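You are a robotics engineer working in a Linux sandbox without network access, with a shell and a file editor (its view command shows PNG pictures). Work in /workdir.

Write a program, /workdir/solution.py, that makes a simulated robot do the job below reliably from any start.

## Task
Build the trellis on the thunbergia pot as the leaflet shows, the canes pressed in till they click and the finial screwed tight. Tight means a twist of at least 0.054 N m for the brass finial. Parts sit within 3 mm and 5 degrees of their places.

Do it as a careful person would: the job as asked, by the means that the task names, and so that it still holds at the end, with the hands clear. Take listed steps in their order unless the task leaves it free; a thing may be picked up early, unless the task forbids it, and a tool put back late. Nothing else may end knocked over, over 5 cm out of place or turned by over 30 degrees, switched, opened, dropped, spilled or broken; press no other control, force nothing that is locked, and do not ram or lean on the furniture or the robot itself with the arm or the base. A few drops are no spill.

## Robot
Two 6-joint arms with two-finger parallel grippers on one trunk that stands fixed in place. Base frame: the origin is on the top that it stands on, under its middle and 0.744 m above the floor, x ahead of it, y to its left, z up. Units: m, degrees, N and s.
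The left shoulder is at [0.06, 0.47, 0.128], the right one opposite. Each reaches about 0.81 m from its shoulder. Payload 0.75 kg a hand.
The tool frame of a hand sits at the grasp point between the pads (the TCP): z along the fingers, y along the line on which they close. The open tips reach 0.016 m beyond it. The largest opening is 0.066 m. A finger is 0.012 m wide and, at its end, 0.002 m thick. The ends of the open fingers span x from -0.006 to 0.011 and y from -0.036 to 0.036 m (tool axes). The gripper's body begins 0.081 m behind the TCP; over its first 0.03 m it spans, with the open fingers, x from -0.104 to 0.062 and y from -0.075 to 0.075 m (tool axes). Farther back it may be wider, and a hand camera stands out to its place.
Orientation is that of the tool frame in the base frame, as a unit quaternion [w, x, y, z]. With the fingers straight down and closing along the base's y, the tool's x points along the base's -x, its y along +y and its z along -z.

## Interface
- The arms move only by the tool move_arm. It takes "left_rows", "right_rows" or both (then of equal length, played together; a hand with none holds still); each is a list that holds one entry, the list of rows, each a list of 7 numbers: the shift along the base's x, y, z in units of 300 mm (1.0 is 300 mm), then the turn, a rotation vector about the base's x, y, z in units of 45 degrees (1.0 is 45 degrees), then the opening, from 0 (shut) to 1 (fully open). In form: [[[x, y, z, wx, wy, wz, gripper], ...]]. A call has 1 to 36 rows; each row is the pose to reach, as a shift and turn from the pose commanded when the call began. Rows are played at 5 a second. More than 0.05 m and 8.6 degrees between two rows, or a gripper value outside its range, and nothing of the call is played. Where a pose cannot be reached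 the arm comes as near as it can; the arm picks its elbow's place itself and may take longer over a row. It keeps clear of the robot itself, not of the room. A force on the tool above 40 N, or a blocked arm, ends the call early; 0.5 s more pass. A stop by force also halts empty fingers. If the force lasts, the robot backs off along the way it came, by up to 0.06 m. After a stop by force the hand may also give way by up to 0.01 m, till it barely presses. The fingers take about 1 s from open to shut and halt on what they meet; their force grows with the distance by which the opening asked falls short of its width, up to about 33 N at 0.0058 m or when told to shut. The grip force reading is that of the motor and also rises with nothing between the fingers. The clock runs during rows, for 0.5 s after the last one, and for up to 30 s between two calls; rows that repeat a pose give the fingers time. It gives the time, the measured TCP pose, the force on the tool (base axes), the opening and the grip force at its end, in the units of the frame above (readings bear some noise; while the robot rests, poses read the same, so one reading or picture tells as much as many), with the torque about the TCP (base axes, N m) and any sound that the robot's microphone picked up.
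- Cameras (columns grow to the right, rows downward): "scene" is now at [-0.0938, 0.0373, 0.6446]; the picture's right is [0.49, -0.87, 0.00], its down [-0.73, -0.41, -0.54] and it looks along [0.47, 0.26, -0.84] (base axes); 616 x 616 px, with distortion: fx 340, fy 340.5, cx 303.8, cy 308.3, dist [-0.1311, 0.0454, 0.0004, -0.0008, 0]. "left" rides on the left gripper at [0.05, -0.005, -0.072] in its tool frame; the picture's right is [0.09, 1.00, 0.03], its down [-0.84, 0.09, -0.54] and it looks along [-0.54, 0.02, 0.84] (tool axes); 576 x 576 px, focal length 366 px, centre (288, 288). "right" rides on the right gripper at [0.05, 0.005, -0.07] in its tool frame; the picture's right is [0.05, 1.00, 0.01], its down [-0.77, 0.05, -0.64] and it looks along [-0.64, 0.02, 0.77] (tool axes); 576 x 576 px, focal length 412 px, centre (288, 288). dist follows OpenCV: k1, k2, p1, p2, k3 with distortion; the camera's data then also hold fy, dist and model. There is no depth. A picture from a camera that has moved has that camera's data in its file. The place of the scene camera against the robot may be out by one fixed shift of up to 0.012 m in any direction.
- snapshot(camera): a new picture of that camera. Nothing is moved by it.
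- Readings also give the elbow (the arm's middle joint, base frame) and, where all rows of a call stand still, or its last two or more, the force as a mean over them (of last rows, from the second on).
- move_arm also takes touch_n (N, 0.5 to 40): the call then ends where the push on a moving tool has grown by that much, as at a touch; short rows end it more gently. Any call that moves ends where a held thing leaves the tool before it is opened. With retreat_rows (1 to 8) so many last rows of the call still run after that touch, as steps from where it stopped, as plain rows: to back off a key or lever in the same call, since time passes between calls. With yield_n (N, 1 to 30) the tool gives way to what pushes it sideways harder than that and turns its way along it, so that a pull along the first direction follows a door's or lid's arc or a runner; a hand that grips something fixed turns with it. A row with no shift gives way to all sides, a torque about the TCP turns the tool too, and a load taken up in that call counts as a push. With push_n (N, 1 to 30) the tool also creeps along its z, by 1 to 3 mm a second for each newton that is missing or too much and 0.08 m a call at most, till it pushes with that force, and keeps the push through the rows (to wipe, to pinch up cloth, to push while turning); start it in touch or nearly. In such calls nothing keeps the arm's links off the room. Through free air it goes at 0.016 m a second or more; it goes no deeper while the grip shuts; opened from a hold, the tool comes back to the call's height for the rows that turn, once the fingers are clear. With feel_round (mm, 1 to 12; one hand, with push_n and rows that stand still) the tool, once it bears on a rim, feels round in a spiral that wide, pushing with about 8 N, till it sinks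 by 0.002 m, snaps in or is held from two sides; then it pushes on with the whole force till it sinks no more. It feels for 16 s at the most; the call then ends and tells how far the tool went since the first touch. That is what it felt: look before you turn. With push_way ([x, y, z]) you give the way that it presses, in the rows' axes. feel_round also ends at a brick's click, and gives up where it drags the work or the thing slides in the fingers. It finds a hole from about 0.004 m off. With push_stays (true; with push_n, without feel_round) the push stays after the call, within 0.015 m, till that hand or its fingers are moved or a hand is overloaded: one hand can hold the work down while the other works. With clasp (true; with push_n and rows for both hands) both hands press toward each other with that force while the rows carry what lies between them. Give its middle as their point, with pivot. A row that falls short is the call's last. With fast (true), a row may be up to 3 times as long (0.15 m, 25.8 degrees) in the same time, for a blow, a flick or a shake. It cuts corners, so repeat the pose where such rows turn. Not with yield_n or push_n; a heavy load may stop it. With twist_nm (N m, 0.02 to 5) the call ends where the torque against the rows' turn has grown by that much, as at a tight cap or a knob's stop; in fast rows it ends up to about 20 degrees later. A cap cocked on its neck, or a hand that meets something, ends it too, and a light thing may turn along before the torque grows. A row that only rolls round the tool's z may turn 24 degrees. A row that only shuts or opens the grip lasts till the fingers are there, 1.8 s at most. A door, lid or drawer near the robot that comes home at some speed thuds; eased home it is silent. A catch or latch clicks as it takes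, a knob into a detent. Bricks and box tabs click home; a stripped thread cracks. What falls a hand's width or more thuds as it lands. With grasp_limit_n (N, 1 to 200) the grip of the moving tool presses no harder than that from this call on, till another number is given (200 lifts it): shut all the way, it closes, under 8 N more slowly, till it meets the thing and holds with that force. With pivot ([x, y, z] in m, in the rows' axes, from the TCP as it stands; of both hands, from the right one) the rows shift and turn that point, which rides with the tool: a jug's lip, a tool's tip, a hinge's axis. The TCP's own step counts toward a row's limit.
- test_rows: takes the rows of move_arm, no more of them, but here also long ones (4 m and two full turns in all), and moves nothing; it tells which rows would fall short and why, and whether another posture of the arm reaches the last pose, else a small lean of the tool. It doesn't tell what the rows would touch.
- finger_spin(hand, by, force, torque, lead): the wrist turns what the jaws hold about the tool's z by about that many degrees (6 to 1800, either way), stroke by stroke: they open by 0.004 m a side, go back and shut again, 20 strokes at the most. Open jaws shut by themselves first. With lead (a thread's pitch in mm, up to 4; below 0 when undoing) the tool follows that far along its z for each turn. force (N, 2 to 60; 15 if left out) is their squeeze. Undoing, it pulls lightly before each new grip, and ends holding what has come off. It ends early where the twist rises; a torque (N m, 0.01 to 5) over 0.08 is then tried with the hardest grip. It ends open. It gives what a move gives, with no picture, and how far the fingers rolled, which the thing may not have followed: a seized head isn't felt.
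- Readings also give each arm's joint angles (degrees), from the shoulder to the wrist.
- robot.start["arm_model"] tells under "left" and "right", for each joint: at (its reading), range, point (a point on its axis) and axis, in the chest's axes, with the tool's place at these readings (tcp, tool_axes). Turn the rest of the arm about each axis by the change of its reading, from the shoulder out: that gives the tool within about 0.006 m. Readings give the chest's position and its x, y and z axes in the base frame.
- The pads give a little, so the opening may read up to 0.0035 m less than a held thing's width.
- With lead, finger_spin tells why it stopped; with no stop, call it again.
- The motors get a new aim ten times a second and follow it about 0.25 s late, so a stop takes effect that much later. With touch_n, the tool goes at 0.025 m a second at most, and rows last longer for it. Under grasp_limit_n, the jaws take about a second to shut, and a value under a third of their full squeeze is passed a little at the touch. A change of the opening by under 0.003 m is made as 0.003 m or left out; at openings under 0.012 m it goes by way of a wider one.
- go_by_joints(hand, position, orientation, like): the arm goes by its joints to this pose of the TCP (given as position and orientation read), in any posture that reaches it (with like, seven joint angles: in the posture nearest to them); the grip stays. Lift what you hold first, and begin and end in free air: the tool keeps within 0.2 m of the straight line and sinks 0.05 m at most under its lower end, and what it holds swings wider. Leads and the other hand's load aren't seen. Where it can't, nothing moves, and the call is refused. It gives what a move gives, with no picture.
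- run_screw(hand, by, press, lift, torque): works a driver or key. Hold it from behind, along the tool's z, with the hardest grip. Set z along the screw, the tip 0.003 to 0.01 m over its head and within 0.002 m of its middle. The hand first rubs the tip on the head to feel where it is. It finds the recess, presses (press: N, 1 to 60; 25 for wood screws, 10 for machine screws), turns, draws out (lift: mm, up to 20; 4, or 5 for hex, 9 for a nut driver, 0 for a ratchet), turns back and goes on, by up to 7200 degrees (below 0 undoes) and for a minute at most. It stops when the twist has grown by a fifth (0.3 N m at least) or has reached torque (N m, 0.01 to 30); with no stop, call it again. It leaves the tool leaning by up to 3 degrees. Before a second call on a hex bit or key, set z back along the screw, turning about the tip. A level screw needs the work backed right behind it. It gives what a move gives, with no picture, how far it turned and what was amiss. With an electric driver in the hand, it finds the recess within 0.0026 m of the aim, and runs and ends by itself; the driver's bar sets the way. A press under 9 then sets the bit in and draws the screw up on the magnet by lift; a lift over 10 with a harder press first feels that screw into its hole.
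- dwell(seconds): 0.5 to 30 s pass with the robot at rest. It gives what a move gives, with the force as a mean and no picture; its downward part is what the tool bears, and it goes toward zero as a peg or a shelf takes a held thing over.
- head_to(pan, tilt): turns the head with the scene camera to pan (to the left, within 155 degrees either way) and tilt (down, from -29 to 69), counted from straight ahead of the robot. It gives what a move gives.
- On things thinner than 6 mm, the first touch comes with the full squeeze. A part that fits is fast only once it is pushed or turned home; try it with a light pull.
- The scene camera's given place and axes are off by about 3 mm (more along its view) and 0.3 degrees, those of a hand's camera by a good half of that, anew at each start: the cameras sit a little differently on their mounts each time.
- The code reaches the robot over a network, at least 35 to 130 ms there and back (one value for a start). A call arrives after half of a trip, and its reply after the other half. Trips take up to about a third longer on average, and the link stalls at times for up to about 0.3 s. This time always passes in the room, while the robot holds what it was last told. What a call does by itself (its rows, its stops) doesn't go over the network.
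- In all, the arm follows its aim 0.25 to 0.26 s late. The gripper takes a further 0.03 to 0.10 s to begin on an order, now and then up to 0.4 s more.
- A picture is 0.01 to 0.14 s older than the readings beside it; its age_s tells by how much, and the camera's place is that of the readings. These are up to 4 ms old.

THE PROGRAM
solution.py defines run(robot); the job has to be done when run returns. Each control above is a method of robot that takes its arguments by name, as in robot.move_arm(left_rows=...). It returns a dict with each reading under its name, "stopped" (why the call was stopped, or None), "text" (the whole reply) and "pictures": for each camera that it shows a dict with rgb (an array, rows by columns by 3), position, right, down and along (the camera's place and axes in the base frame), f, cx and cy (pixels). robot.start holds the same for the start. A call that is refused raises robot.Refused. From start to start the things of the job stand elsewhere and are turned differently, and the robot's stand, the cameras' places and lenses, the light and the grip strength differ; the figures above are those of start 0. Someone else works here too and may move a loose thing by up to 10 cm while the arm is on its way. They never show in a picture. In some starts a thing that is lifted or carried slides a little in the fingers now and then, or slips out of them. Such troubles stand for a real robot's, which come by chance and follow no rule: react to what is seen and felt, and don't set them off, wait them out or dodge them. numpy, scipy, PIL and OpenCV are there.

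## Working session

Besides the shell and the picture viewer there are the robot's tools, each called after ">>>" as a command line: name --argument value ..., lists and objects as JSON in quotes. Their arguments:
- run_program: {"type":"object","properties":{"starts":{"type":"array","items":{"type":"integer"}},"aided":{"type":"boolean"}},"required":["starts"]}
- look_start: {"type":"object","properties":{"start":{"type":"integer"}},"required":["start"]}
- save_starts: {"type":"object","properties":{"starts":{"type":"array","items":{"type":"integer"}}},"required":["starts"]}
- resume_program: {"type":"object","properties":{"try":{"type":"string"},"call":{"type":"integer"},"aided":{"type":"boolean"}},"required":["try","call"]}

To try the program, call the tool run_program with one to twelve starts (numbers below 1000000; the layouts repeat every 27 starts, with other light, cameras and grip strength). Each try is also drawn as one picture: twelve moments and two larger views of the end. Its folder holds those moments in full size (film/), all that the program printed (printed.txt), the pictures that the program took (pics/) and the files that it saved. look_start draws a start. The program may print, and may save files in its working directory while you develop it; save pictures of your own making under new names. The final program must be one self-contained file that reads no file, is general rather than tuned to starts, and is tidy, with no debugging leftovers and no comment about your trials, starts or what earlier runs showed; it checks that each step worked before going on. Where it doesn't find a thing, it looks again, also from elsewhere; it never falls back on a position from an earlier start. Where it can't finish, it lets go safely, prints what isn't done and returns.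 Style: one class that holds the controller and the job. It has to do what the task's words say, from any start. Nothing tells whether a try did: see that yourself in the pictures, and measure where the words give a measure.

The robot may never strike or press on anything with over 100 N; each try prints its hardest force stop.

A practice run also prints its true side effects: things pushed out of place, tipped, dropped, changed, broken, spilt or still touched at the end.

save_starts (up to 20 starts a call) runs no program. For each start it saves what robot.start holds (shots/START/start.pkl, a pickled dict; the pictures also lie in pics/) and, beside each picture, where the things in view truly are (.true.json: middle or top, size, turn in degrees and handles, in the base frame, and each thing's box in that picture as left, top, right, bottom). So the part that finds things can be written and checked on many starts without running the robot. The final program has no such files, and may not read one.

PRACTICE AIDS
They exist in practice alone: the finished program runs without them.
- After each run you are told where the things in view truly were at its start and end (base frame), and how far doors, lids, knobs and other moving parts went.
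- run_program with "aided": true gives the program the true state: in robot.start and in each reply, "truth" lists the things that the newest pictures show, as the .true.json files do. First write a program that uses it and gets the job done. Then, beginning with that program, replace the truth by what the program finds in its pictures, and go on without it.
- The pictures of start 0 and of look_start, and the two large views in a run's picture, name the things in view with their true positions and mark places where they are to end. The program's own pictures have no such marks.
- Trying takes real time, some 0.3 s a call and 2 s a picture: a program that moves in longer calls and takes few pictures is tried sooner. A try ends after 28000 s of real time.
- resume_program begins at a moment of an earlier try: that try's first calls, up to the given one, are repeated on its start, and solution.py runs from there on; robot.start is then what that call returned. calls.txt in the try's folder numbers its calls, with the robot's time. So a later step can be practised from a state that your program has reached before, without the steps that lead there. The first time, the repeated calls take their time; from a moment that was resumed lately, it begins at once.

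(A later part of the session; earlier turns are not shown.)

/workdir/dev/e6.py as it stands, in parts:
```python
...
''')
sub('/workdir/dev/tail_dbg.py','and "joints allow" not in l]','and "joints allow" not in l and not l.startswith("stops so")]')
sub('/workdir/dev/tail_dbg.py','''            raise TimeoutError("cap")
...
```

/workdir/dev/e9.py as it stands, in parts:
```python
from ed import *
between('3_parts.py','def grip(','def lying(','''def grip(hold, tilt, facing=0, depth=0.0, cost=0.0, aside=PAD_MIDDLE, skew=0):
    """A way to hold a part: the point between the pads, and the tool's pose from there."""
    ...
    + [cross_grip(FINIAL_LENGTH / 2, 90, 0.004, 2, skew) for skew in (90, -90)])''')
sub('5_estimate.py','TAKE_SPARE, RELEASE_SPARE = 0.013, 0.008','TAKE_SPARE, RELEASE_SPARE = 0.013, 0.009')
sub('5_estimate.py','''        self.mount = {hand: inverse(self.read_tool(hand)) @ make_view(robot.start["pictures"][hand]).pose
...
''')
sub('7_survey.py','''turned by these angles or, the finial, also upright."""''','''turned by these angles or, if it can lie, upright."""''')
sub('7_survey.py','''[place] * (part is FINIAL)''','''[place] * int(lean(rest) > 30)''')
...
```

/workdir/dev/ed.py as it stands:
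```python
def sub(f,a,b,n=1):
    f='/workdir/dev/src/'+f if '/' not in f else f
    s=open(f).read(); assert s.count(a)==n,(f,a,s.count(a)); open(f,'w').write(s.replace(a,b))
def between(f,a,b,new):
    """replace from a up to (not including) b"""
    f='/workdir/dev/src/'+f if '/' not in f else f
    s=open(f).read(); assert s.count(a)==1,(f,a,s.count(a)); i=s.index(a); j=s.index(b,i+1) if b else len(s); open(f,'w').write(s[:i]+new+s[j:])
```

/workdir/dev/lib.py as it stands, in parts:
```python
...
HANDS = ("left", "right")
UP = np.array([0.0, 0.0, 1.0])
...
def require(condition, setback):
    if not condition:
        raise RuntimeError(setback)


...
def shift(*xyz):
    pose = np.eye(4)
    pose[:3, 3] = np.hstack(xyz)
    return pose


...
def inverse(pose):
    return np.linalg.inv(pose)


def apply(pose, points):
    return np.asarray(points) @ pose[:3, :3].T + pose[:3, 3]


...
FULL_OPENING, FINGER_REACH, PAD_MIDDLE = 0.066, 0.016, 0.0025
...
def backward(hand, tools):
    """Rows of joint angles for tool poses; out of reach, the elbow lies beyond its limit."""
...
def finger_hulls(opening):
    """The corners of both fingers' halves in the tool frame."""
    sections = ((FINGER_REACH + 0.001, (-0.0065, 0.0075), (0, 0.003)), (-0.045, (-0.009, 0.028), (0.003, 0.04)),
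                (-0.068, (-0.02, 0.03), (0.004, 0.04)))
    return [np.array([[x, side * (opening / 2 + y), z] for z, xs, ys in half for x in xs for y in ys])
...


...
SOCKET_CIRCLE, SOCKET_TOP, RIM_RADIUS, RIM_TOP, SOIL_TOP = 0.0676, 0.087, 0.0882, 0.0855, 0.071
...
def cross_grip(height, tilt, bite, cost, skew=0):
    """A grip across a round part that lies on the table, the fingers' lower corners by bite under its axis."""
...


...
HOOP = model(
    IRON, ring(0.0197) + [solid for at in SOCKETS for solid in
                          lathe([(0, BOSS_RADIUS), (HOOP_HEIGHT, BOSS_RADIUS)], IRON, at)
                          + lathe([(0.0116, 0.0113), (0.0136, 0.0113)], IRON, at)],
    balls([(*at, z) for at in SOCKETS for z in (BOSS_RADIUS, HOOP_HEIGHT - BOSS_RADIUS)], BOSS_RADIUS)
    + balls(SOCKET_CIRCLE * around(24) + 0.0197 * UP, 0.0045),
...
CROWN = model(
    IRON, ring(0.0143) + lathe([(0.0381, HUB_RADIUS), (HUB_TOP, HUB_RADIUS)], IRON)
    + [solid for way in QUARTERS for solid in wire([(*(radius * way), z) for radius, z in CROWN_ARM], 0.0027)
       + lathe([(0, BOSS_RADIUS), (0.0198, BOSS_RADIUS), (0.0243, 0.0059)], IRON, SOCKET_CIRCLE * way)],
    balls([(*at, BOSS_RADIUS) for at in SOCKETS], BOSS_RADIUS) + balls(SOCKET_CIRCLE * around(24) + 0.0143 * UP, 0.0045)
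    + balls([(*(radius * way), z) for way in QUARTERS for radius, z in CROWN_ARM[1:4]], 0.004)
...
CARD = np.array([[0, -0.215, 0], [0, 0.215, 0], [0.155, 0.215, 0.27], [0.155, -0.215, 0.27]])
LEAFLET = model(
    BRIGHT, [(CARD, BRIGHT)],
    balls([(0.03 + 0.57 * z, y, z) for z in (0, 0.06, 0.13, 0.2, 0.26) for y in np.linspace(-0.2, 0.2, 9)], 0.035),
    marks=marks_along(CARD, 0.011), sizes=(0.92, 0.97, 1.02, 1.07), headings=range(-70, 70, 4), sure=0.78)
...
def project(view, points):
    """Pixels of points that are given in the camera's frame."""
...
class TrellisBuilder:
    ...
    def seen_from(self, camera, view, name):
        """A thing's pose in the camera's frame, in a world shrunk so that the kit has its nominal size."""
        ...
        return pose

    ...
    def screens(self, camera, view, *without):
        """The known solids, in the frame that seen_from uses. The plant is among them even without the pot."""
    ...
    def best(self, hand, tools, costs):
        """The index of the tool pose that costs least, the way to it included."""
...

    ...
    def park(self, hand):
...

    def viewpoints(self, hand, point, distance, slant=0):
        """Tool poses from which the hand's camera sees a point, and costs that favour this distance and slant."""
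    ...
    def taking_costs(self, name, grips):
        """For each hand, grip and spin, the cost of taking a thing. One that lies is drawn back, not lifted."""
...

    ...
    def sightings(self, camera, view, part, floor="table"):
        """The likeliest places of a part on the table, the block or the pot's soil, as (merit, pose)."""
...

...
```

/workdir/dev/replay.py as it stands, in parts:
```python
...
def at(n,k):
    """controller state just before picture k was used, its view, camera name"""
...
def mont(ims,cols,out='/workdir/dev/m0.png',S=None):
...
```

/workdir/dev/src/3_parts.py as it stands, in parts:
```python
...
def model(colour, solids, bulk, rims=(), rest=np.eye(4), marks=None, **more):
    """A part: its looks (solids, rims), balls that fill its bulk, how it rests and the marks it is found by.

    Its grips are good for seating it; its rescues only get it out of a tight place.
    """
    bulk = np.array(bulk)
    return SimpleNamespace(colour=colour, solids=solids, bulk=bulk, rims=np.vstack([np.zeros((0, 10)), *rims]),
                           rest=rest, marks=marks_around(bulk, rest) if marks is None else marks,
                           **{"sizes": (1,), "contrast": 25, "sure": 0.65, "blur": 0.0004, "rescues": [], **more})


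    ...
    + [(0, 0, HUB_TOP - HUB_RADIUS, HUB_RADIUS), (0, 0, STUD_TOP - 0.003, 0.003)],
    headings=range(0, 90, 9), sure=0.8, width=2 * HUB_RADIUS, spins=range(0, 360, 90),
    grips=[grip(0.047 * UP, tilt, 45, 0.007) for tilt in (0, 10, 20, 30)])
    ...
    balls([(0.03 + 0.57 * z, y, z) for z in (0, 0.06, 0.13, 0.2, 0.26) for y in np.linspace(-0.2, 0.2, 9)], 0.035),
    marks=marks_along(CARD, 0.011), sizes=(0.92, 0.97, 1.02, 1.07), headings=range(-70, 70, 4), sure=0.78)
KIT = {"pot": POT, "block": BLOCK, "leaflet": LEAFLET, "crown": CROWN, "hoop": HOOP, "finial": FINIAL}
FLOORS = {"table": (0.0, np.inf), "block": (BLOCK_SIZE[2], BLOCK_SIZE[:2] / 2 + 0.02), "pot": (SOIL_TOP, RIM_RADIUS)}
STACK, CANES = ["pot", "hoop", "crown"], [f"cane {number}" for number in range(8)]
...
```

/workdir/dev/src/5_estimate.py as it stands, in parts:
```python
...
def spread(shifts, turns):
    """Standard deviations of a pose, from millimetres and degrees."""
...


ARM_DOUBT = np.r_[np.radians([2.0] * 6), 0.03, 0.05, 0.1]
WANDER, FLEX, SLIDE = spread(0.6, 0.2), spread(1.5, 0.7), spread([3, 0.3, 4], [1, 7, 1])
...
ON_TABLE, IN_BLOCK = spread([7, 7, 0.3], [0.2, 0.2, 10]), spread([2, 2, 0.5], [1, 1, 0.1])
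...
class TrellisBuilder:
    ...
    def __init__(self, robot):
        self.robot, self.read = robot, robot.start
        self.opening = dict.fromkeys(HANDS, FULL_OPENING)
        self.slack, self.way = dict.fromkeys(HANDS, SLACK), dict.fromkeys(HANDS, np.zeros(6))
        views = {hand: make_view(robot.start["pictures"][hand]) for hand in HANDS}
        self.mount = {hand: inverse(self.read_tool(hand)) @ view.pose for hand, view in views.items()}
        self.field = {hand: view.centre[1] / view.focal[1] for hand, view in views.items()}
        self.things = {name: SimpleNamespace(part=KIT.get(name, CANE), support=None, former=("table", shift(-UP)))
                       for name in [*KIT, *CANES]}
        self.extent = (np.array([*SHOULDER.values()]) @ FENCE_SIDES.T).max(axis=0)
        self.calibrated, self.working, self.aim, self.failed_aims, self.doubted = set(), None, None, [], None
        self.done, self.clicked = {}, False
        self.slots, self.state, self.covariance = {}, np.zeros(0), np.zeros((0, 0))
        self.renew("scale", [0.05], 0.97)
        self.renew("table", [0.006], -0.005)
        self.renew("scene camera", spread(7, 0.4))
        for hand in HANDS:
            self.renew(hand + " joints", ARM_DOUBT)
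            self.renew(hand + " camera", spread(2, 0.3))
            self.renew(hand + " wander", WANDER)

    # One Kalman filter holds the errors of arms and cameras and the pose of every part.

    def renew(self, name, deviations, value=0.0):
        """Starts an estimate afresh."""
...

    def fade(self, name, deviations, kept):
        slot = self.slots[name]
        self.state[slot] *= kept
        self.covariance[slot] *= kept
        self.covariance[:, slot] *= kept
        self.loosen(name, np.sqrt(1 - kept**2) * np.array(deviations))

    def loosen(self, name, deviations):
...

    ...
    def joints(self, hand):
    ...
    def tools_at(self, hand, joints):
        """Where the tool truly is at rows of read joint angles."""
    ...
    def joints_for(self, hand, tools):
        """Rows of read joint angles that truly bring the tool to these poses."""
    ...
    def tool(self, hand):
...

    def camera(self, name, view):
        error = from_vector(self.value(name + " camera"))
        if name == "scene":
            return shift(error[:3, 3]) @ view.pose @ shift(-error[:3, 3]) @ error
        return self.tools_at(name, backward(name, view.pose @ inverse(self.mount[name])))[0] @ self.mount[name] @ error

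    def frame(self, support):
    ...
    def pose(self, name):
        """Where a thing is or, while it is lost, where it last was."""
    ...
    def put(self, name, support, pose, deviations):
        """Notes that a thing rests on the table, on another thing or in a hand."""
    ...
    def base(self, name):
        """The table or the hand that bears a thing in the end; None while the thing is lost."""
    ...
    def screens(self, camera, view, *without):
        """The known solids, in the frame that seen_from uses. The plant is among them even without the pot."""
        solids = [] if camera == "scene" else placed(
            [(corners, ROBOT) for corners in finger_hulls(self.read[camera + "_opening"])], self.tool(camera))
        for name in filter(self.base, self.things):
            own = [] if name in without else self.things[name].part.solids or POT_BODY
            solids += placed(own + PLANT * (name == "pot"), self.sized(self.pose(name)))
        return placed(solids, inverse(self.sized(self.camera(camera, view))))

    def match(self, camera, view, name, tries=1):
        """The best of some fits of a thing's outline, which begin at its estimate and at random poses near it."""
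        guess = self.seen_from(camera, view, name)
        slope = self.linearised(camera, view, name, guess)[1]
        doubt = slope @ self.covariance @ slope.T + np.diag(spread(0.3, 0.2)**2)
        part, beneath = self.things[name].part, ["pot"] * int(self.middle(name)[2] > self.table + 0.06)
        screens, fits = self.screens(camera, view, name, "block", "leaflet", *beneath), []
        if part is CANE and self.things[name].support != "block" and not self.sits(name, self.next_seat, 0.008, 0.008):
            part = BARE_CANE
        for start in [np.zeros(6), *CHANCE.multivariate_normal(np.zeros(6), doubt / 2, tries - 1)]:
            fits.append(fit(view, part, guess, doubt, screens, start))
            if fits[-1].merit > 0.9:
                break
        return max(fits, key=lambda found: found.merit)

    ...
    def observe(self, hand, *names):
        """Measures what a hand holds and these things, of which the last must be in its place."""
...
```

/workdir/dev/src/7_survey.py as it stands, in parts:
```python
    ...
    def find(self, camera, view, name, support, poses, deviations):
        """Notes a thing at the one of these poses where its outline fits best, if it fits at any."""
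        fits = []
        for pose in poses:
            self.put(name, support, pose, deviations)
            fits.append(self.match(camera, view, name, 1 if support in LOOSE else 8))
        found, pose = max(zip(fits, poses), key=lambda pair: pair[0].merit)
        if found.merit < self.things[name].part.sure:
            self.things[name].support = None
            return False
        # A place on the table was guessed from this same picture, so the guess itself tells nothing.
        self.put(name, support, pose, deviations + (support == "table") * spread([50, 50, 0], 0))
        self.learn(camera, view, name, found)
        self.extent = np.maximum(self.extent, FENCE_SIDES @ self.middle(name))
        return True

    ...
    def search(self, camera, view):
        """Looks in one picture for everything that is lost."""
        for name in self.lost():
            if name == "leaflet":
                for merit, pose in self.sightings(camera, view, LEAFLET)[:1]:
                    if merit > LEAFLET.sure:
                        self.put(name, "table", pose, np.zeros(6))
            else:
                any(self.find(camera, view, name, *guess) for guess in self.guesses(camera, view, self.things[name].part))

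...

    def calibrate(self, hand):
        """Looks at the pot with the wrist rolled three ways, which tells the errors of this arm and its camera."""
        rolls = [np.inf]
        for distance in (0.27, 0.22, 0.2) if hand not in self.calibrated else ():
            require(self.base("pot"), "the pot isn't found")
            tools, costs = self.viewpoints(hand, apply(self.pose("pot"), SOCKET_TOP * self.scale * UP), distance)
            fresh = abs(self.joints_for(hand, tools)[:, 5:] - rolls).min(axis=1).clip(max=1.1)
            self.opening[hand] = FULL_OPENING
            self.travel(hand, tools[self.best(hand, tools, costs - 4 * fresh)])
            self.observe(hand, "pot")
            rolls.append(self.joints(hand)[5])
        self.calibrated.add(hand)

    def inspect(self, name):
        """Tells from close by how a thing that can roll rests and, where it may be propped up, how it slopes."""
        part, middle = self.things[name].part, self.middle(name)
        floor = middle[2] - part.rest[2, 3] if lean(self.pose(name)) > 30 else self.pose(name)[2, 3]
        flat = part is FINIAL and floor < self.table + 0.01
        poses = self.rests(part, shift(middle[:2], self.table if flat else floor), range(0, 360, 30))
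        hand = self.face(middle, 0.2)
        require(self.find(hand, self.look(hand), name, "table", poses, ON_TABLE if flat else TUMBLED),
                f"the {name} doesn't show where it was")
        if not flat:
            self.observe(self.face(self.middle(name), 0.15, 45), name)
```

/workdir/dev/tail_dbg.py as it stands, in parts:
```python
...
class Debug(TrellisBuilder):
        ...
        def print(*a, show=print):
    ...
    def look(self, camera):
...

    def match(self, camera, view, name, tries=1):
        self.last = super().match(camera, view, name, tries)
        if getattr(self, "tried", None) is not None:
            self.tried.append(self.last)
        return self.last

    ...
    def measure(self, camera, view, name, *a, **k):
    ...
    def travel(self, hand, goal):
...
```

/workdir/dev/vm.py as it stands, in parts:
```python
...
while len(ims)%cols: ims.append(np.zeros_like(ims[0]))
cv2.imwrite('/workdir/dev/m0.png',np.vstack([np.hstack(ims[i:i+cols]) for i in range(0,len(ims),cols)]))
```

```bash
cd /workdir/dev && cat > e11.py <<'E'
from ed import *
between('7_survey.py','    def calibrate(','    def inspect(','''    def calibrate(self, hand):
        """Looks at the pot with the wrist rolled three ways, which tells the errors of this arm and its camera."""
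        if hand in self.calibrated:
            return
        require(self.base("pot"), "the pot isn't found")
        self.doubt_arm(hand)
        self.opening[hand], rolls, views = FULL_OPENING, [np.inf], []
        for distance in (0.27, 0.23, 0.21):
            tools, costs = self.viewpoints(hand, apply(self.pose("pot"), SOCKET_TOP * self.scale * UP), distance)
            fresh = abs(self.joints_for(hand, tools)[:, 5:] - rolls).min(axis=1).clip(max=1.1)
            self.travel(hand, tools[self.best(hand, tools, costs - 4 * fresh)])
            rolls.append(self.joints(hand)[5])
            views.append(self.look(hand))
        # Had the pot been moved meanwhile, that would pass for an error of the arm.
        self.park(hand)
        self.observe("scene", "pot")
        for view in views:
            require(self.measure(hand, view, "pot"), f"the pot doesn't show to the {hand} hand")
            self.renew(hand + " wander", WANDER)
        self.calibrated.add(hand)

''')
sub('5_estimate.py','''            self.renew(hand + " joints", ARM_DOUBT)
            self.renew(hand + " camera", spread(2, 0.3))
            self.renew(hand + " wander", WANDER)

''','''            self.doubt_arm(hand)

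''')
sub('5_estimate.py','''    def fade(''','''    def doubt_arm(self, hand):
        self.renew(hand + " joints", ARM_DOUBT)
        self.renew(hand + " camera", spread(2, 0.3))
        self.renew(hand + " wander", WANDER)

    def fade(''')
sub('5_estimate.py','''for corners in finger_hulls(self.read[camera + "_opening"])], self.tool(camera))''','''for corners in finger_hulls(self.read[camera + "_opening"])],
            self.tool_in(camera, view))''')
sub('5_estimate.py','''        return self.tools_at(name, backward(name, view.pose @ inverse(self.mount[name])))[0] @ self.mount[name] @ error
''','''        return self.tool_in(name, view) @ self.mount[name] @ error
''')
sub('5_estimate.py','''    def camera(self''','''    def tool_in(self, hand, view):
        """Where the tool was when its camera took a view."""
        return self.tools_at(hand, backward(hand, view.pose @ inverse(self.mount[hand])))[0]

    def camera(self''')
E
python3 e11.py && ./build.sh tail_dbg.py && cat > t64.py <<'E'
"""twin test on first scene pictures"""
from replay import *
runs=sorted(glob.glob('../runs/03[134]_*'))[int(sys.argv[1])::2]
for r in runs:
    R='%d_%s'%(int(r[8:11]),r.split('start')[1]); b,v,c=at(R,1); o=[]
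    for n in ('hoop','crown'):
        p=b.pose(n)
        for part in (HOOP,CROWN):
            keep=b.things[n].part; b.things[n].part=part; b.put(n,'table',p,ON_TABLE); f=b.match(c,v,n); o.append('%.2f'%f.merit); b.things[n].part=keep
    print(R,*o,end=' | ')
E
export OMP_NUM_THREADS=1; python3 t64.py 0 > o1.txt & python3 t64.py 1 > o2.txt; wait; cat o1.txt o2.txt
```

```text
31_11 0.94 0.70 0.73 0.96 | 31_29 0.86 0.63 0.75 0.96 | 31_34 0.86 0.58 0.78 0.90 | 31_41 0.87 0.62 0.76 0.96 | 31_43 0.80 0.57 0.74 0.87 | 31_45 0.96 0.71 0.77 0.96 | 33_34 0.85 0.57 0.76 0.89 | 33_42 0.82 0.59 0.64 0.85 | 33_46 0.94 0.72 0.75 0.90 | 33_48 0.94 0.71 0.63 0.87 | 33_50 0.95 0.68 0.74 0.90 | 33_52 0.89 0.65 0.75 0.95 | 34_54 0.95 0.69 0.71 0.91 | 34_56 0.89 0.68 0.78 0.97 | 34_58 0.93 0.66 0.72 0.89 | 34_61 0.81 0.56 0.63 0.79 | 34_66 0.83 0.58 0.71 0.88 | 34_74 0.95 0.71 0.72 0.91 | 31_28 0.91 0.70 0.68 0.90 | 31_30 0.96 0.72 0.72 0.92 | 31_40 0.93 0.74 0.79 0.96 | 31_42 0.81 0.56 0.65 0.85 | 31_44 0.94 0.68 0.76 0.94 | 31_46 0.93 0.71 0.74 0.93 | 33_41 0.88 0.62 0.76 0.96 | 33_43 0.81 0.56 0.69 0.84 | 33_47 0.93 0.65 0.73 0.93 | 33_49 0.95 0.70 0.67 0.85 | 33_51 0.91 0.68 0.81 0.96 | 33_53 0.95 0.68 0.75 0.96 | 34_55 0.96 0.68 0.74 0.94 | 34_57 0.96 0.74 0.73 0.88 | 34_59 0.87 0.65 0.74 0.87 | 34_64 0.94 0.67 0.79 0.94 | 34_68 0.77 0.59 0.31 0.29 | 34_76 0.77 0.95 0.93 0.82 | 
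```

```bash
cd /workdir/dev && cat > e12.py <<'E'
from ed import *
sub('5_estimate.py','def match(self, camera, view, name, tries=1):','def match(self, camera, view, name, tries=1, part=None):')
sub('5_estimate.py','part, beneath = self.things[name].part, [','part, beneath = part or self.things[name].part, [')
sub('7_survey.py','''        if found.merit < self.things[name].part.sure:
''','''        self.put(name, support, pose, deviations)
        if found.merit < 0.68 or name in TWINS and found.merit < self.match(camera, view, name, 1, TWINS[name]).merit:
''')
sub('7_survey.py','''        self.put(name, support, pose, deviations + (support == "table") * spread([50, 50, 0], 0))
''','''        self.loosen(name, (support == "table") * spread([50, 50, 0], 0))
''')
sub('7_survey.py','found.merit < 0.68','found.merit < 0.65')
sub('3_parts.py',' sure=0.8,','')
sub('3_parts.py',', sure=0.78)',')')
sub('3_parts.py',' "sure": 0.65,','')
sub('7_survey.py','LEAFLET.sure','0.78')
sub('3_parts.py','FLOORS =','TWINS = {"hoop": CROWN, "crown": HOOP}\nFLOORS =')
T='/workdir/dev/tail_dbg.py'
sub(T,'''    def match(self, camera, view, name, tries=1):
        self.last = super().match(camera, view, name, tries)''','''    def match(self, camera, view, name, *a):
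        self.last = super().match(camera, view, name, *a)''')
E
python3 e12.py && ./build.sh tail_dbg.py; python3 tr.py 34_58 272-306 350-375 | cut -c1-190 | grep -v "block no"
```

```text
272 v067 R pot 0.68/0.71/0.75 n 185 s 15 [10.6 10.8 38.8 6.4 -0.9 -0.6] | e [-2.4 -6.1 -4] lean 0.1/0
272 travel R [142 -19 255] tilt 30 q [79 -4 94 0 55 8]
274 v068 R pot 0.68/0.70/0.70 n 212 s 6 [-20.3 13.6 -13.9 2.1 3 0.8] | e [-2.7 -7.8 -3.9] lean 0.1/0
274 travel R [223 40 205] tilt 30 q [64 18 73 26 66 -44]
276 v069 R pot 0.85/0.86 n 169 s 2 [1.6 -0.5 3 0.4 -0.4 -0] | e [-2.4 -7.5 -3.9] lean 0.1/0
276 travel R [369 -42 45] tilt 50 q [36 46 67 55 84 -106]
278 v070 R cane 5 0.91 n 85 s 5 [0.2 1.2 4.8 -1.5 1.1 -1] | e [-3.2 -6.4 -4.4] lean 90.2/90
279 settle [0.6 -1 -0.5]
281 v071 R cane 5 0.95 n 82 s 3 [0.2 -0.6 -1.7 -0.1 0.4 0.2] | e [-4.2 -6.5 -4.6] lean 90.3/90
286 settle [5.7 -2.3 4.7]
286 Setback with the third cane in the hoop: the R hand doesn't get to its aim
286 RECOVER
287 opening 34.0 -> 33.7 0.0
289 settle [-8.9 3.9 -4.1] [-0.1 0.3 0.2]
292 STEP the third cane in the hoop
292 travel R [674 -192 112] tilt 45 q [17 43 56 34 43 -42]
295 v073 R find cane 3 table no merit 0.38 n 22 [778 -45 1] 
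295 Setback with the third cane in the hoop: the cane 3 doesn't show where it was
295 RECOVER
296 opening 66.0 -> 66.0 0.0
298 settle [-0.4 -0.2 -13.9] [0.4 -0.7 -0.2]
302 v074 scene find cane 3 table no merit 0.59 n 25 [584 -6 1] 
302 v074 scene find cane 3 table no merit 0.47 n 21 [539 0 1] 
302 v074 scene find cane 3 table merit 0.71 n 27 [773 -45 1] | e [504.7 -68.2 -3.7] lean 90.0/90
302 STEP the third cane in the hoop
302 travel R [671 -193 112] tilt 45 q [17 42 58 34 42 -42]
306 v075 R find cane 3 table no merit 0.46 n 27 [775 -46 1] 
306 Setback with the third cane in the hoop: the cane 3 doesn't show where it was
306 RECOVER
--
350 v085 R find cane 3 table no merit 0.43 n 36 [572 38 -3] 
350 Setback with the third cane in the hoop: the cane 3 doesn't show where it was
350 RECOVER
351 opening 66.0 -> 66.0 0.0
352 settle [-0.9 -2.2 -7.2]
356 v086 scene find cane 3 table merit 0.92 n 57 [102 10 22] | e [-3.4 -3.8 -5] lean 92.6/90
356 STEP the third cane in the hoop
356 travel R [128 -40 135] tilt 0 q [79 16 85 6 79 -40]
359 v087 R find cane 3 table merit 0.93 n 113 [73 -19 21] | e [-0.7 -7.8 -1.4] lean 89.5/90
359 travel R [194 -98 92] tilt 45 q [47 10 115 59 64 -116]
361 v088 R cane 3 0.87/0.87 n 80 s 1 [1.3 -0.4 0.9 0.1 0.6 -2] | e [-0.5 -7.8 -2.4] lean 90.2/90
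361 travel R [141 -68 78] tilt 30 q [66 5 119 42 41 -73]
363 v089 R cane 3 0.92 n 111 s 0 [0.3 -0.3 0 0.2 -0.1 1.8] | e [-0.8 -8 -2.4] lean 90.2/90
364 settle [0.6 0.8 -2.1]
366 v090 R cane 3 0.60/0.94 n 129 s 2 [-0.2 1.6 -3.4 0.7 0.2 0.7] | e [-1.2 -9.7 -2.6] lean 90.3/90
368 settle [1.1 1.9 5]
369 opening 0.0 -> 10.2 33.1
370 settle [-0.4 0.7 -6.5]
371 v091 R cane 3 0.94 n 86 s 7 [-0.6 -0.5 -3.8 0.1 0 -0.1] | e [0.4 -12.4 -1.1] lean 89.4/90
371 travel R [158 99 267] tilt 60 q [63 23 69 64 65 102]
374 v092 R cane 3 0.96 n 89 s 3 [-0.3 0.2 -0.8 0 0.2 -0] | e [-3.7 -4.4 6.3] lean 0.8/2
374 v092 R pot 0.82/0.86 n 64 s 7 [-0.6 6.7 5.4 0.5 -0.4 1.6] | e [-3 -5.3 -4.7] lean 0.1/0
374 v092 R hoop 0.93 n 180 s 3 [0.5 -0.4 0.7 0.1 0.3 -0.3] | e [-1.8 -4.8 -5.4] lean 0.1/0
375 settle [0.3 0.3 0.7]
--
```

```bash
cd /workdir/dev && python3 tr.py 34_66 111-135 360-388 | cut -c1-150 | grep -v "block no" | head -30; python3 tr.py 34_54 296-338 | cut -c1-150 | grep -v "block no"| head -30; python3 tr.py 34_55 305-313 | cut -c1-150;  python3 tr.py 34_56 314-322 | cut -c1-150
```

```text
111 settle [0.1 1.1 -3.1]
114 v026 scene find cane 1 table no merit 0.42 n 18 [855 -600 -0] 
114 v026 scene find cane 1 table no merit 0.39 n 27 [-153 573 -0] 
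114 v026 scene find cane 1 table no merit 0.11 n 5 [219 -600 -0] 
114 v026 scene find cane 1 table no merit 0.44 n 19 [855 -600 -0] 
114 v026 scene find cane 1 table no merit 0.43 n 29 [-153 573 -0] 
114 v026 scene find cane 1 table no merit 0.14 n 9 [219 -600 -0] 
114 v026 scene find cane 1 table merit 0.90 n 34 [261 -246 20] | e [3.7 0.9 -0.8] lean 79.0/90
114 STEP the third cane in the pot
114 travel R [321 -263 119] tilt 0 q [39 -1 113 -1 68 6]
116 v027 R cane 0 0.94 n 81 s 2 [-1.2 -0.2 0.5 -0.4 0.4 -0.1] | e [1.4 1.7 2.8] lean 0.1/0
117 settle [-0.1 -0.8 0.1]
119 v028 R cane 0 0.95 n 123 s 1 [-0.4 -0.1 0.3 0 0 -0] | e [1.1 1.6 3.3] lean 0.1/0
120 settle [-0.3 -0.1 0.1]
121 opening 0.0 -> 10.2 32.4
122 settle [0.1 1.2 0.9]
123 v029 R cane 0 0.96 n 86 s 0 [0.1 -0.2 0.4 0 -0.3 -0] | e [1 0.7 4.4] lean 0.6/0
123 travel R [188 -43 177] tilt 0 q [73 18 77 -1 87 43]
125 v030 R cane 0 0.95 n 60 s 2 [0.1 0 0.4 0.3 -0.5 0.1] | e [0.3 0.7 4.9] lean 0.9/0
125 v030 R pot 0.91 n 114 s 0 [0 -0.3 -0.3 0 0 0.1] | e [1.4 0.6 3.6] lean 0.2/0
129 settle [0.1 -1.7 -0.4] [0.4 -1.5 -1.1] [1.1 2.6 1.1] [0 -0.1 -1]
130 v031 R cane 0 0.94 n 60 s 2 [-0.4 0.1 -0.1 0 0.1 0.2] | e [0.7 0.2 4.7] lean 0.2/1
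130 v031 R pot 0.88/0.88 n 102 s 1 [-0.2 0.4 0 0.1 0 -0] | e [1.3 0.6 3.5] lean 0.2/0
--
360 opening 0.0 -> 0.0 23.5
366 settle [1.2 -0.9 0.2] [0.7 -0.5 -0.7] [0.7 -0.6 -0.4] [-0.9 0.1 1.3] [-1.2 0.7 -0.9] [0 0.2 -0.9]
368 {'push_n': 16} | heard: snap F [1.0, 4.3, 18.2]
371 settle [0.6 3.7 -5.2] [-0.4 -0.3 -1.1]
371 STEP the fourth cane in the hoop
371 travel R [286 -207 129] tilt 0 q [49 1 109 -1 71 -118]
298 settle [1.6 0.5 1.1] [1.6 0.5 1.2]
299 opening 0.0 -> 10.6 33.2
301 settle [-5 0.9 -2.5] [1.4 -0.8 0.7]
302 v070 L cane 0 0.86/0.85/0.64 n 44 s 5 [-0.8 2.2 -0.9 1.6 0.1 -0.9] | e [7.3 0.9 -2.6] lean 89.9/90
302 travel L [205 226 280] tilt 41 q [87 -24 113 -42 86 -97]
305 v071 L cane 0 0.83/0.83/0.94 n 52 s 2 [26.8 2.3 -5.4 1.7 -18 -1.1] | e [18.2 -1.3 -1.2] lean 18.6/1
305 v071 L pot 0.91 n 95 s 0 [-0.4 -0.4 0.1 0 0 -0.2] | e [3.6 -0.9 -2.7] lean 0.2/0
305 v071 L hoop 0.87/0.88 n 208 s 3 [0.3 -0.4 0.1 -0.4 0.1 0.2] | e [4 -0.9 -4.4] lean 1.1/0
305 Setback with the fourth cane in the hoop: the cane 0 has turned in the fingers
305 RECOVER
306 settle [-1.2 -0.2 -0.5]
309 STEP the fourth cane in the hoop
310 v073 L cane 0 0.91 n 51 s 0 [0.2 0 -0.5 0 0 -0.1] | e [-4.4 -4.8 -10.1] lean 26.0/44
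310 travel L [223 234 291] tilt 21 q [41 -16 97 20 99 101]
312 v074 L cane 0 0.93 n 38 s 0 [0.1 -0.1 0.2 0 0 -0.4] | e [-1.3 -12.8 -5.2] lean 0.9/20
312 v074 L pot 0.95 n 75 s 0 [0.6 -0.5 0.2 0 -0.1 -0.2] | e [3.1 -0.7 -2.5] lean 0.2/0
312 v074 L hoop 0.83/0.75/0.70 n 82 s 3 [0.1 -0.6 0.3 0.2 0.1 0.3] | e [3.3 -1.1 -3.8] lean 0.8/0
314 settle [0.4 -0.8 3.9] [-0.2 -0.7 -0.4]
315 v075 L cane 0 0.91 n 43 s 0 [-0.4 -0.1 0.2 -0.1 0.2 -0.3] | e [-1.1 -11.8 -4.7] lean 0.8/19
315 v075 L pot 0.96 n 72 s 1 [0.2 0 -0.1 0 0 -0.2] | e [3.1 -1.1 -2.6] lean 0.3/0
315 v075 L hoop 0.80/0.69/0.87 n 76 s 1 [0 -0.1 0 0 0 0.1] | e [3.3 -1.2 -3.8] lean 0.8/0
317 settle [0.8 0.9 -0.9] [0.3 -0.4 -0.4]
319 {'push_n': 10} | F [2.8, -0.4, 12.0]
321 v076 L pot 0.96 n 64 s 0 [-0.1 0.3 -0.1 0 0 0.1] | e [3.1 -1.1 -2.6] lean 0.3/0
321 v076 L hoop 0.80/0.80/0.81 n 84 s 2 [0 -0.5 -0.3 0.2 0 0.1] | e [4.2 -0.3 -3.8] lean 0.8/1
321 v076 L cane 0 0.91 n 50 s 0 [-0.4 -0.1 0.1 0 0.1 -0.1] | e [-2.1 -11.8 -5.5] lean 1.2/20
322 opening 19.6 -> 19.5 0.0
323 settle [0 -1 -0.4]
324 v077 L pot 0.95 n 83 s 0 [-0.1 0.3 -0.2 0 0 -0.1] | e [3.1 -1.2 -2.7] lean 0.3/0
324 v077 L hoop 0.80/0.81/0.82 n 139 s 4 [0 -0.6 -0.4 0.2 0 0.1] | e [4.2 -1.6 -4] lean 0.8/0
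306 {'push_n': 16} | F [1.8, -2.0, 19.0]
307 {'push_n': 24} | heard: snap F [1.4, -2.4, 27.6]
309 settle [1.2 -0.6 -1.2]
309 STEP the fourth cane in the hoop
309 travel L [106 143 221] tilt 0 q [82 -6 98 1 88 110]
311 v077 L find cane 1 table merit 0.94 n 64 [123 177 -5] | e [-0.2 -0.7 -0.5] lean 94.3/90
311 travel L [57 176 64] tilt 45 q [116 10 124 -40 75 136]
313 v078 L cane 1 0.89/0.91 n 90 s 4 [4.2 0.6 1 1.8 -4.5 4.7] | e [0 -1.1 -1.5] lean 90.0/90
313 Setback with the fourth cane in the hoop: no hand gets at the cane 1
313 RECOVER
--
315 {'push_n': 16} | heard: snap F [-1.2, 0.9, 18.0]
317 settle [0.3 -1.3 1.1]
317 STEP the fourth cane in the hoop
317 travel L [38 318 224] tilt 0 q [100 -40 124 -3 94 99]
320 v077 L find cane 7 table merit 0.90 n 68 [64 318 -2] | e [-8.3 -2.5 -2] lean 91.1/90
320 travel L [32 273 92] tilt 30 q [116 -7 130 -20 80 152]
322 v078 L cane 7 0.84/0.84/0.89 n 92 s 1 [1.7 0.5 0.3 -0.4 -1.4 3.7] | e [-8.8 -2.4 -2.6] lean 89.7/90
322 Setback with the fourth cane in the hoop: no hand gets at the cane 7
322 RECOVER
--
```

```bash
cd /workdir/dev && cat > vx.py <<'E'
"""vx.py cols size RUN:k ..."""
import sys,cv2,numpy as np,glob
cols=int(sys.argv[1]); S=int(sys.argv[2]); ims=[]
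for a in sys.argv[3:]:
    r,k=a.split(':'); r=r.split('_'); im=cv2.imread('/workdir/runs/%03d_start%s/v%03d.jpg'%(int(r[0]),r[1],int(k)))
    im=cv2.resize(im,(S,S),interpolation=cv2.INTER_AREA); cv2.putText(im,a,(5,S-8),0,0.5,(0,255,255),2); ims.append(im)
ims+=[0*ims[0]]*(-len(ims)%cols)
cv2.imwrite('/workdir/dev/m0.png',np.vstack([np.hstack(ims[i:i+cols]) for i in range(0,len(ims),cols)]))
E
python3 tr.py 34_66 372-388 | cut -c1-150 | grep -v " no merit 0.[0-4]"; python3 tr.py 34_54 284-298 | cut -c1-170; python3 vx.py 4 380 34_58:67 34_58:68 34_58:74 34_55:77 34_56:77 34_54:70 34_54:71 34_66:82
```

```text
373 Setback with the fourth cane in the hoop: the cane 1 doesn't show where it was
373 RECOVER
374 opening 66.0 -> 66.0 0.1
375 settle [-0.6 -1.2 -0.7]
379 v084 scene find cane 1 table no merit 0.51 n 25 [283 -276 19] 
380 call head_to {'pan': -31.0, 'tilt': 66} | F [2.2, 1.2, 1.9]
381 v085 scene find cane 1 table merit 0.71 n 20 [477 20 -2] | e [218.1 17.8 -105.7] lean 90.0/0
382 call head_to {'pan': 39.0, 'tilt': 66} | F [1.8, 0.9, 1.3]
384 call head_to {'pan': 4.0, 'tilt': 59.9} | F [1.9, 0.1, 1.9]
385 STEP the fourth cane in the hoop
385 travel L [483 71 102] tilt 15 q [43 37 59 2 68 -2]
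388 Setback with the fourth cane in the hoop: the cane 1 doesn't show where it was
388 RECOVER
--
285 v066 L find cane 0 table merit 0.88 n 100 [236 151 1] | e [3.7 -0.8 -2.7] lean 89.4/90
285 travel L [251 123 55] tilt 30 q [74 23 96 -28 78 129]
287 v067 L cane 0 0.90/0.88 n 133 s 0 [-0.4 -0.2 -0.4 0 0.2 -2.6] | e [3.5 -1 -2.5] lean 89.6/90
287 travel L [347 192 44] tilt 48 q [28 35 87 34 94 -143]
291 v068 L cane 0 0.81/0.61/0.69 n 68 s 3 [-0.4 0 2.5 -0.1 0.5 2.3] | e [5.1 0.4 -2.6] lean 90.0/90
292 settle [0.1 -0.3 0.2]
294 v069 L cane 0 0.63/0.66/0.60 n 49 s 1 [0.1 0.2 -0.3 0 0.3 -0.8] | e [4.8 0.3 -2.8] lean 90.2/90
298 settle [1.6 0.5 1.1] [1.6 0.5 1.2]
--
```

View /workdir/dev/m0.png

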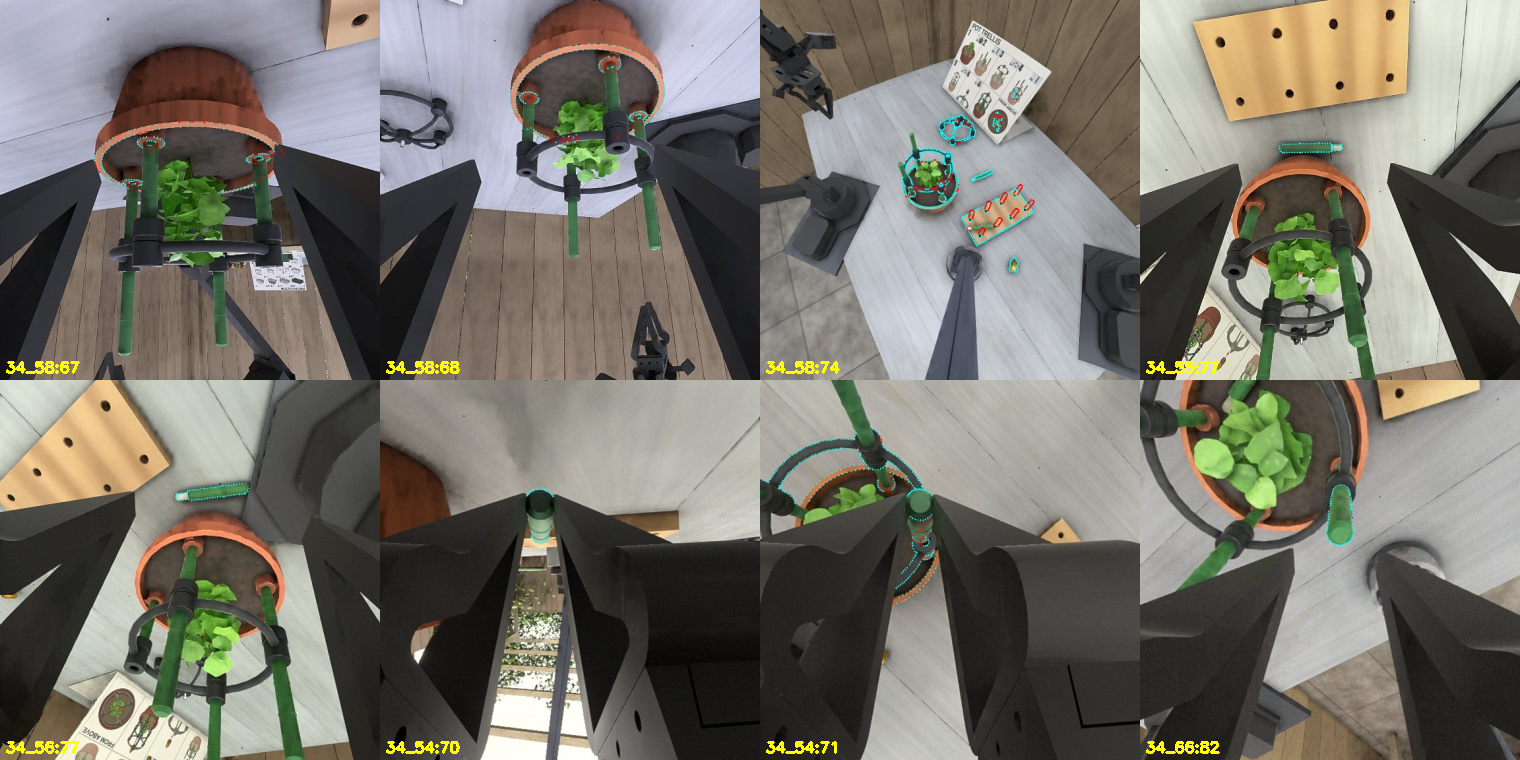

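```bash
cd /workdir/dev && cat > t65.py <<'E'
from replay import *
ims=[]
for R,k in (('34_58',74),('34_66',85)):
    b,v,c=at(R,k); im=v.raw.copy(); print(b.base('leaflet'))
    for corners,_ in b.screens(c,v): cv2.polylines(im,[cv2.convexHull(np.int32(project(v,corners)))],True,(255,0,255))
    ims.append(im[20:400,118:498])
mont(ims,2)
for R,k,name in (('34_55',79,'cane 1'),('34_56',79,'cane 7')):
    b,v,c=at(R,k); b.failed_aims=[]
    for bare in (0,1):
        if bare:
            for n,t in b.things.items():
                if t.support=='hoop': b.put(n,'table',shift(2,2,0),np.zeros(6))
            b.put('hoop','table',shift(2,2,0),np.zeros(6))
        P=[(h,s*t,y) for h,ts in ((.008,(110,125,140,150)),(.022,(90,110,125,140,150)),(.079,(30,40,55,70,90))) for t in ts for s in(1,-1) for y in (0,-20,20,-35,35)]
        cs=b.taking_costs(name,[cross_grip(h,t,.003,0,y) for h,t,y in P]).min(axis=2)
        print(R,bare,[(HANDS[i][0],*P[j]) for i,j in np.argwhere(np.isfinite(cs))])
E
OMP_NUM_THREADS=1 python3 t65.py
```

```text
table
table
34_55 0 [('l', 0.008, -125, 20), ('l', 0.008, -125, 35), ('l', 0.008, 140, -20), ('l', 0.008, 140, -35), ('l', 0.008, -140, 35), ('l', 0.022, -125, 35), ('l', 0.022, -140, 20), ('l', 0.022, -140, 35), ('l', 0.022, -150, 35), ('l', 0.079, 40, 35), ('r', 0.079, 30, 35), ('r', 0.079, 40, 35)]
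34_55 1 [('l', 0.008, 125, -35), ('l', 0.008, -125, 20), ('l', 0.008, -125, 35), ('l', 0.008, 140, -20), ('l', 0.008, 140, -35), ('l', 0.008, -140, 35), ('l', 0.022, -125, 35), ('l', 0.022, 140, -35), ('l', 0.022, -140, 20), ('l', 0.022, -140, 35), ('l', 0.022, -150, 35), ('l', 0.079, 30, 35), ('l', 0.079, 40, 35), ('r', 0.079, 30, 35), ('r', 0.079, 40, 35)]
34_56 0 [('l', 0.008, -125, -35)]
34_56 1 [('l', 0.008, -125, -35), ('l', 0.008, 140, 35)]
```

View /workdir/dev/m0.png

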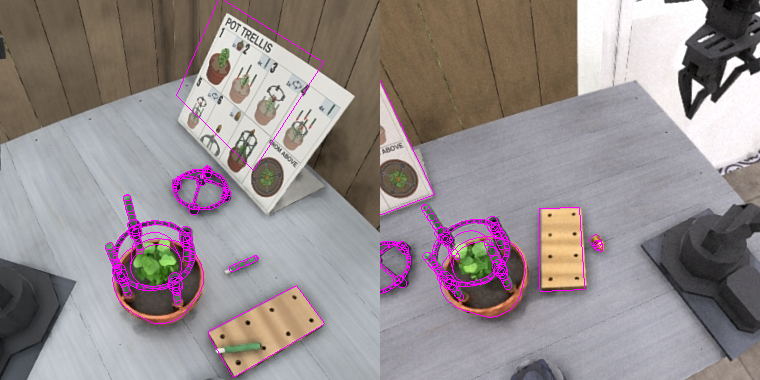

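```bash
cd /workdir/dev && cat > t66.py <<'E'
from replay import *
ims=[]
for r in sorted(glob.glob('../runs/03[34]_*')):
    R='%d_%s'%(int(r[8:11]),r.split('start')[1]); b,v,c=at(R,1); im=v.raw.copy()
    px=project(v,apply(b.seen_from(c,v,'leaflet'),CARD)); cv2.polylines(im,[np.int32(px)],True,(255,0,255),2)
    b.things['leaflet'].support=None; S=b.sightings(c,v,LEAFLET)
    x,y=np.clip(px.mean(0).astype(int),130,486); im=im[y-130:y+130,x-130:x+130].copy()
    cv2.putText(im,R+' '+' '.join('%.2f'%m for m,_ in S[:2]),(3,252),0,.6,(255,255,0),2); ims.append(im)
mont(ims,8,S=190)
E
OMP_NUM_THREADS=1 python3 t66.py
```

```text
(no output)
```

View /workdir/dev/m0.png

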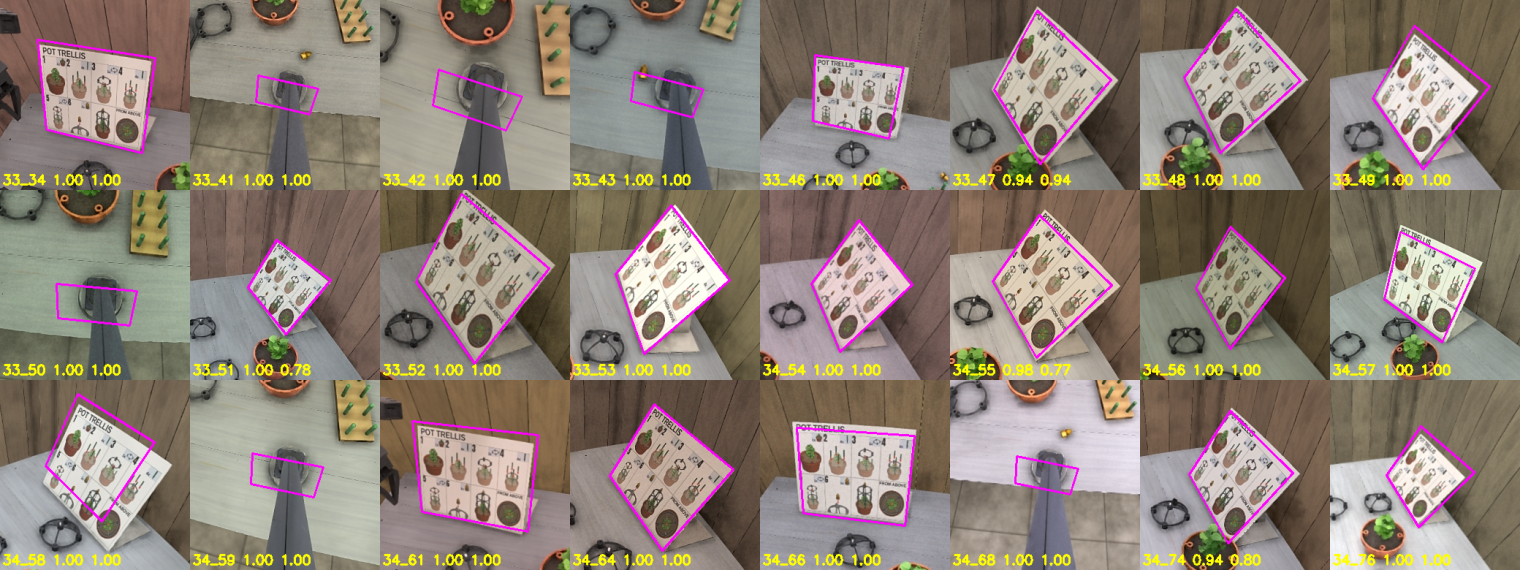

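```bash
cd /workdir/dev; wc -l src/*; cat build.sh; cat ed.py
```

```text
   80 src/1_head.py
  110 src/2_arm.py
  196 src/3_parts.py
  209 src/4_vision.py
  246 src/5_estimate.py
  270 src/6_control.py
  143 src/7_survey.py
  334 src/8_job.py
 1588 total
#!/bin/bash
# usage: build.sh [tail files...]  -> /workdir/solution.py ; always also writes dev/lib.py (no tail)
cd /workdir/dev
cat src/[0-9]_*.py > lib.py
cat lib.py "$@" > ../solution.py
python3 -c "import ast;ast.parse(open('../solution.py').read())"
def sub(f,a,b,n=1):
    f='/workdir/dev/src/'+f if '/' not in f else f
    s=open(f).read(); assert s.count(a)==n,(f,a,s.count(a)); open(f,'w').write(s.replace(a,b))
def between(f,a,b,new):
    """replace from a up to (not including) b"""
    f='/workdir/dev/src/'+f if '/' not in f else f
    s=open(f).read(); assert s.count(a)==1,(f,a,s.count(a)); i=s.index(a); j=s.index(b,i+1) if b else len(s); open(f,'w').write(s[:i]+new+s[j:])
```

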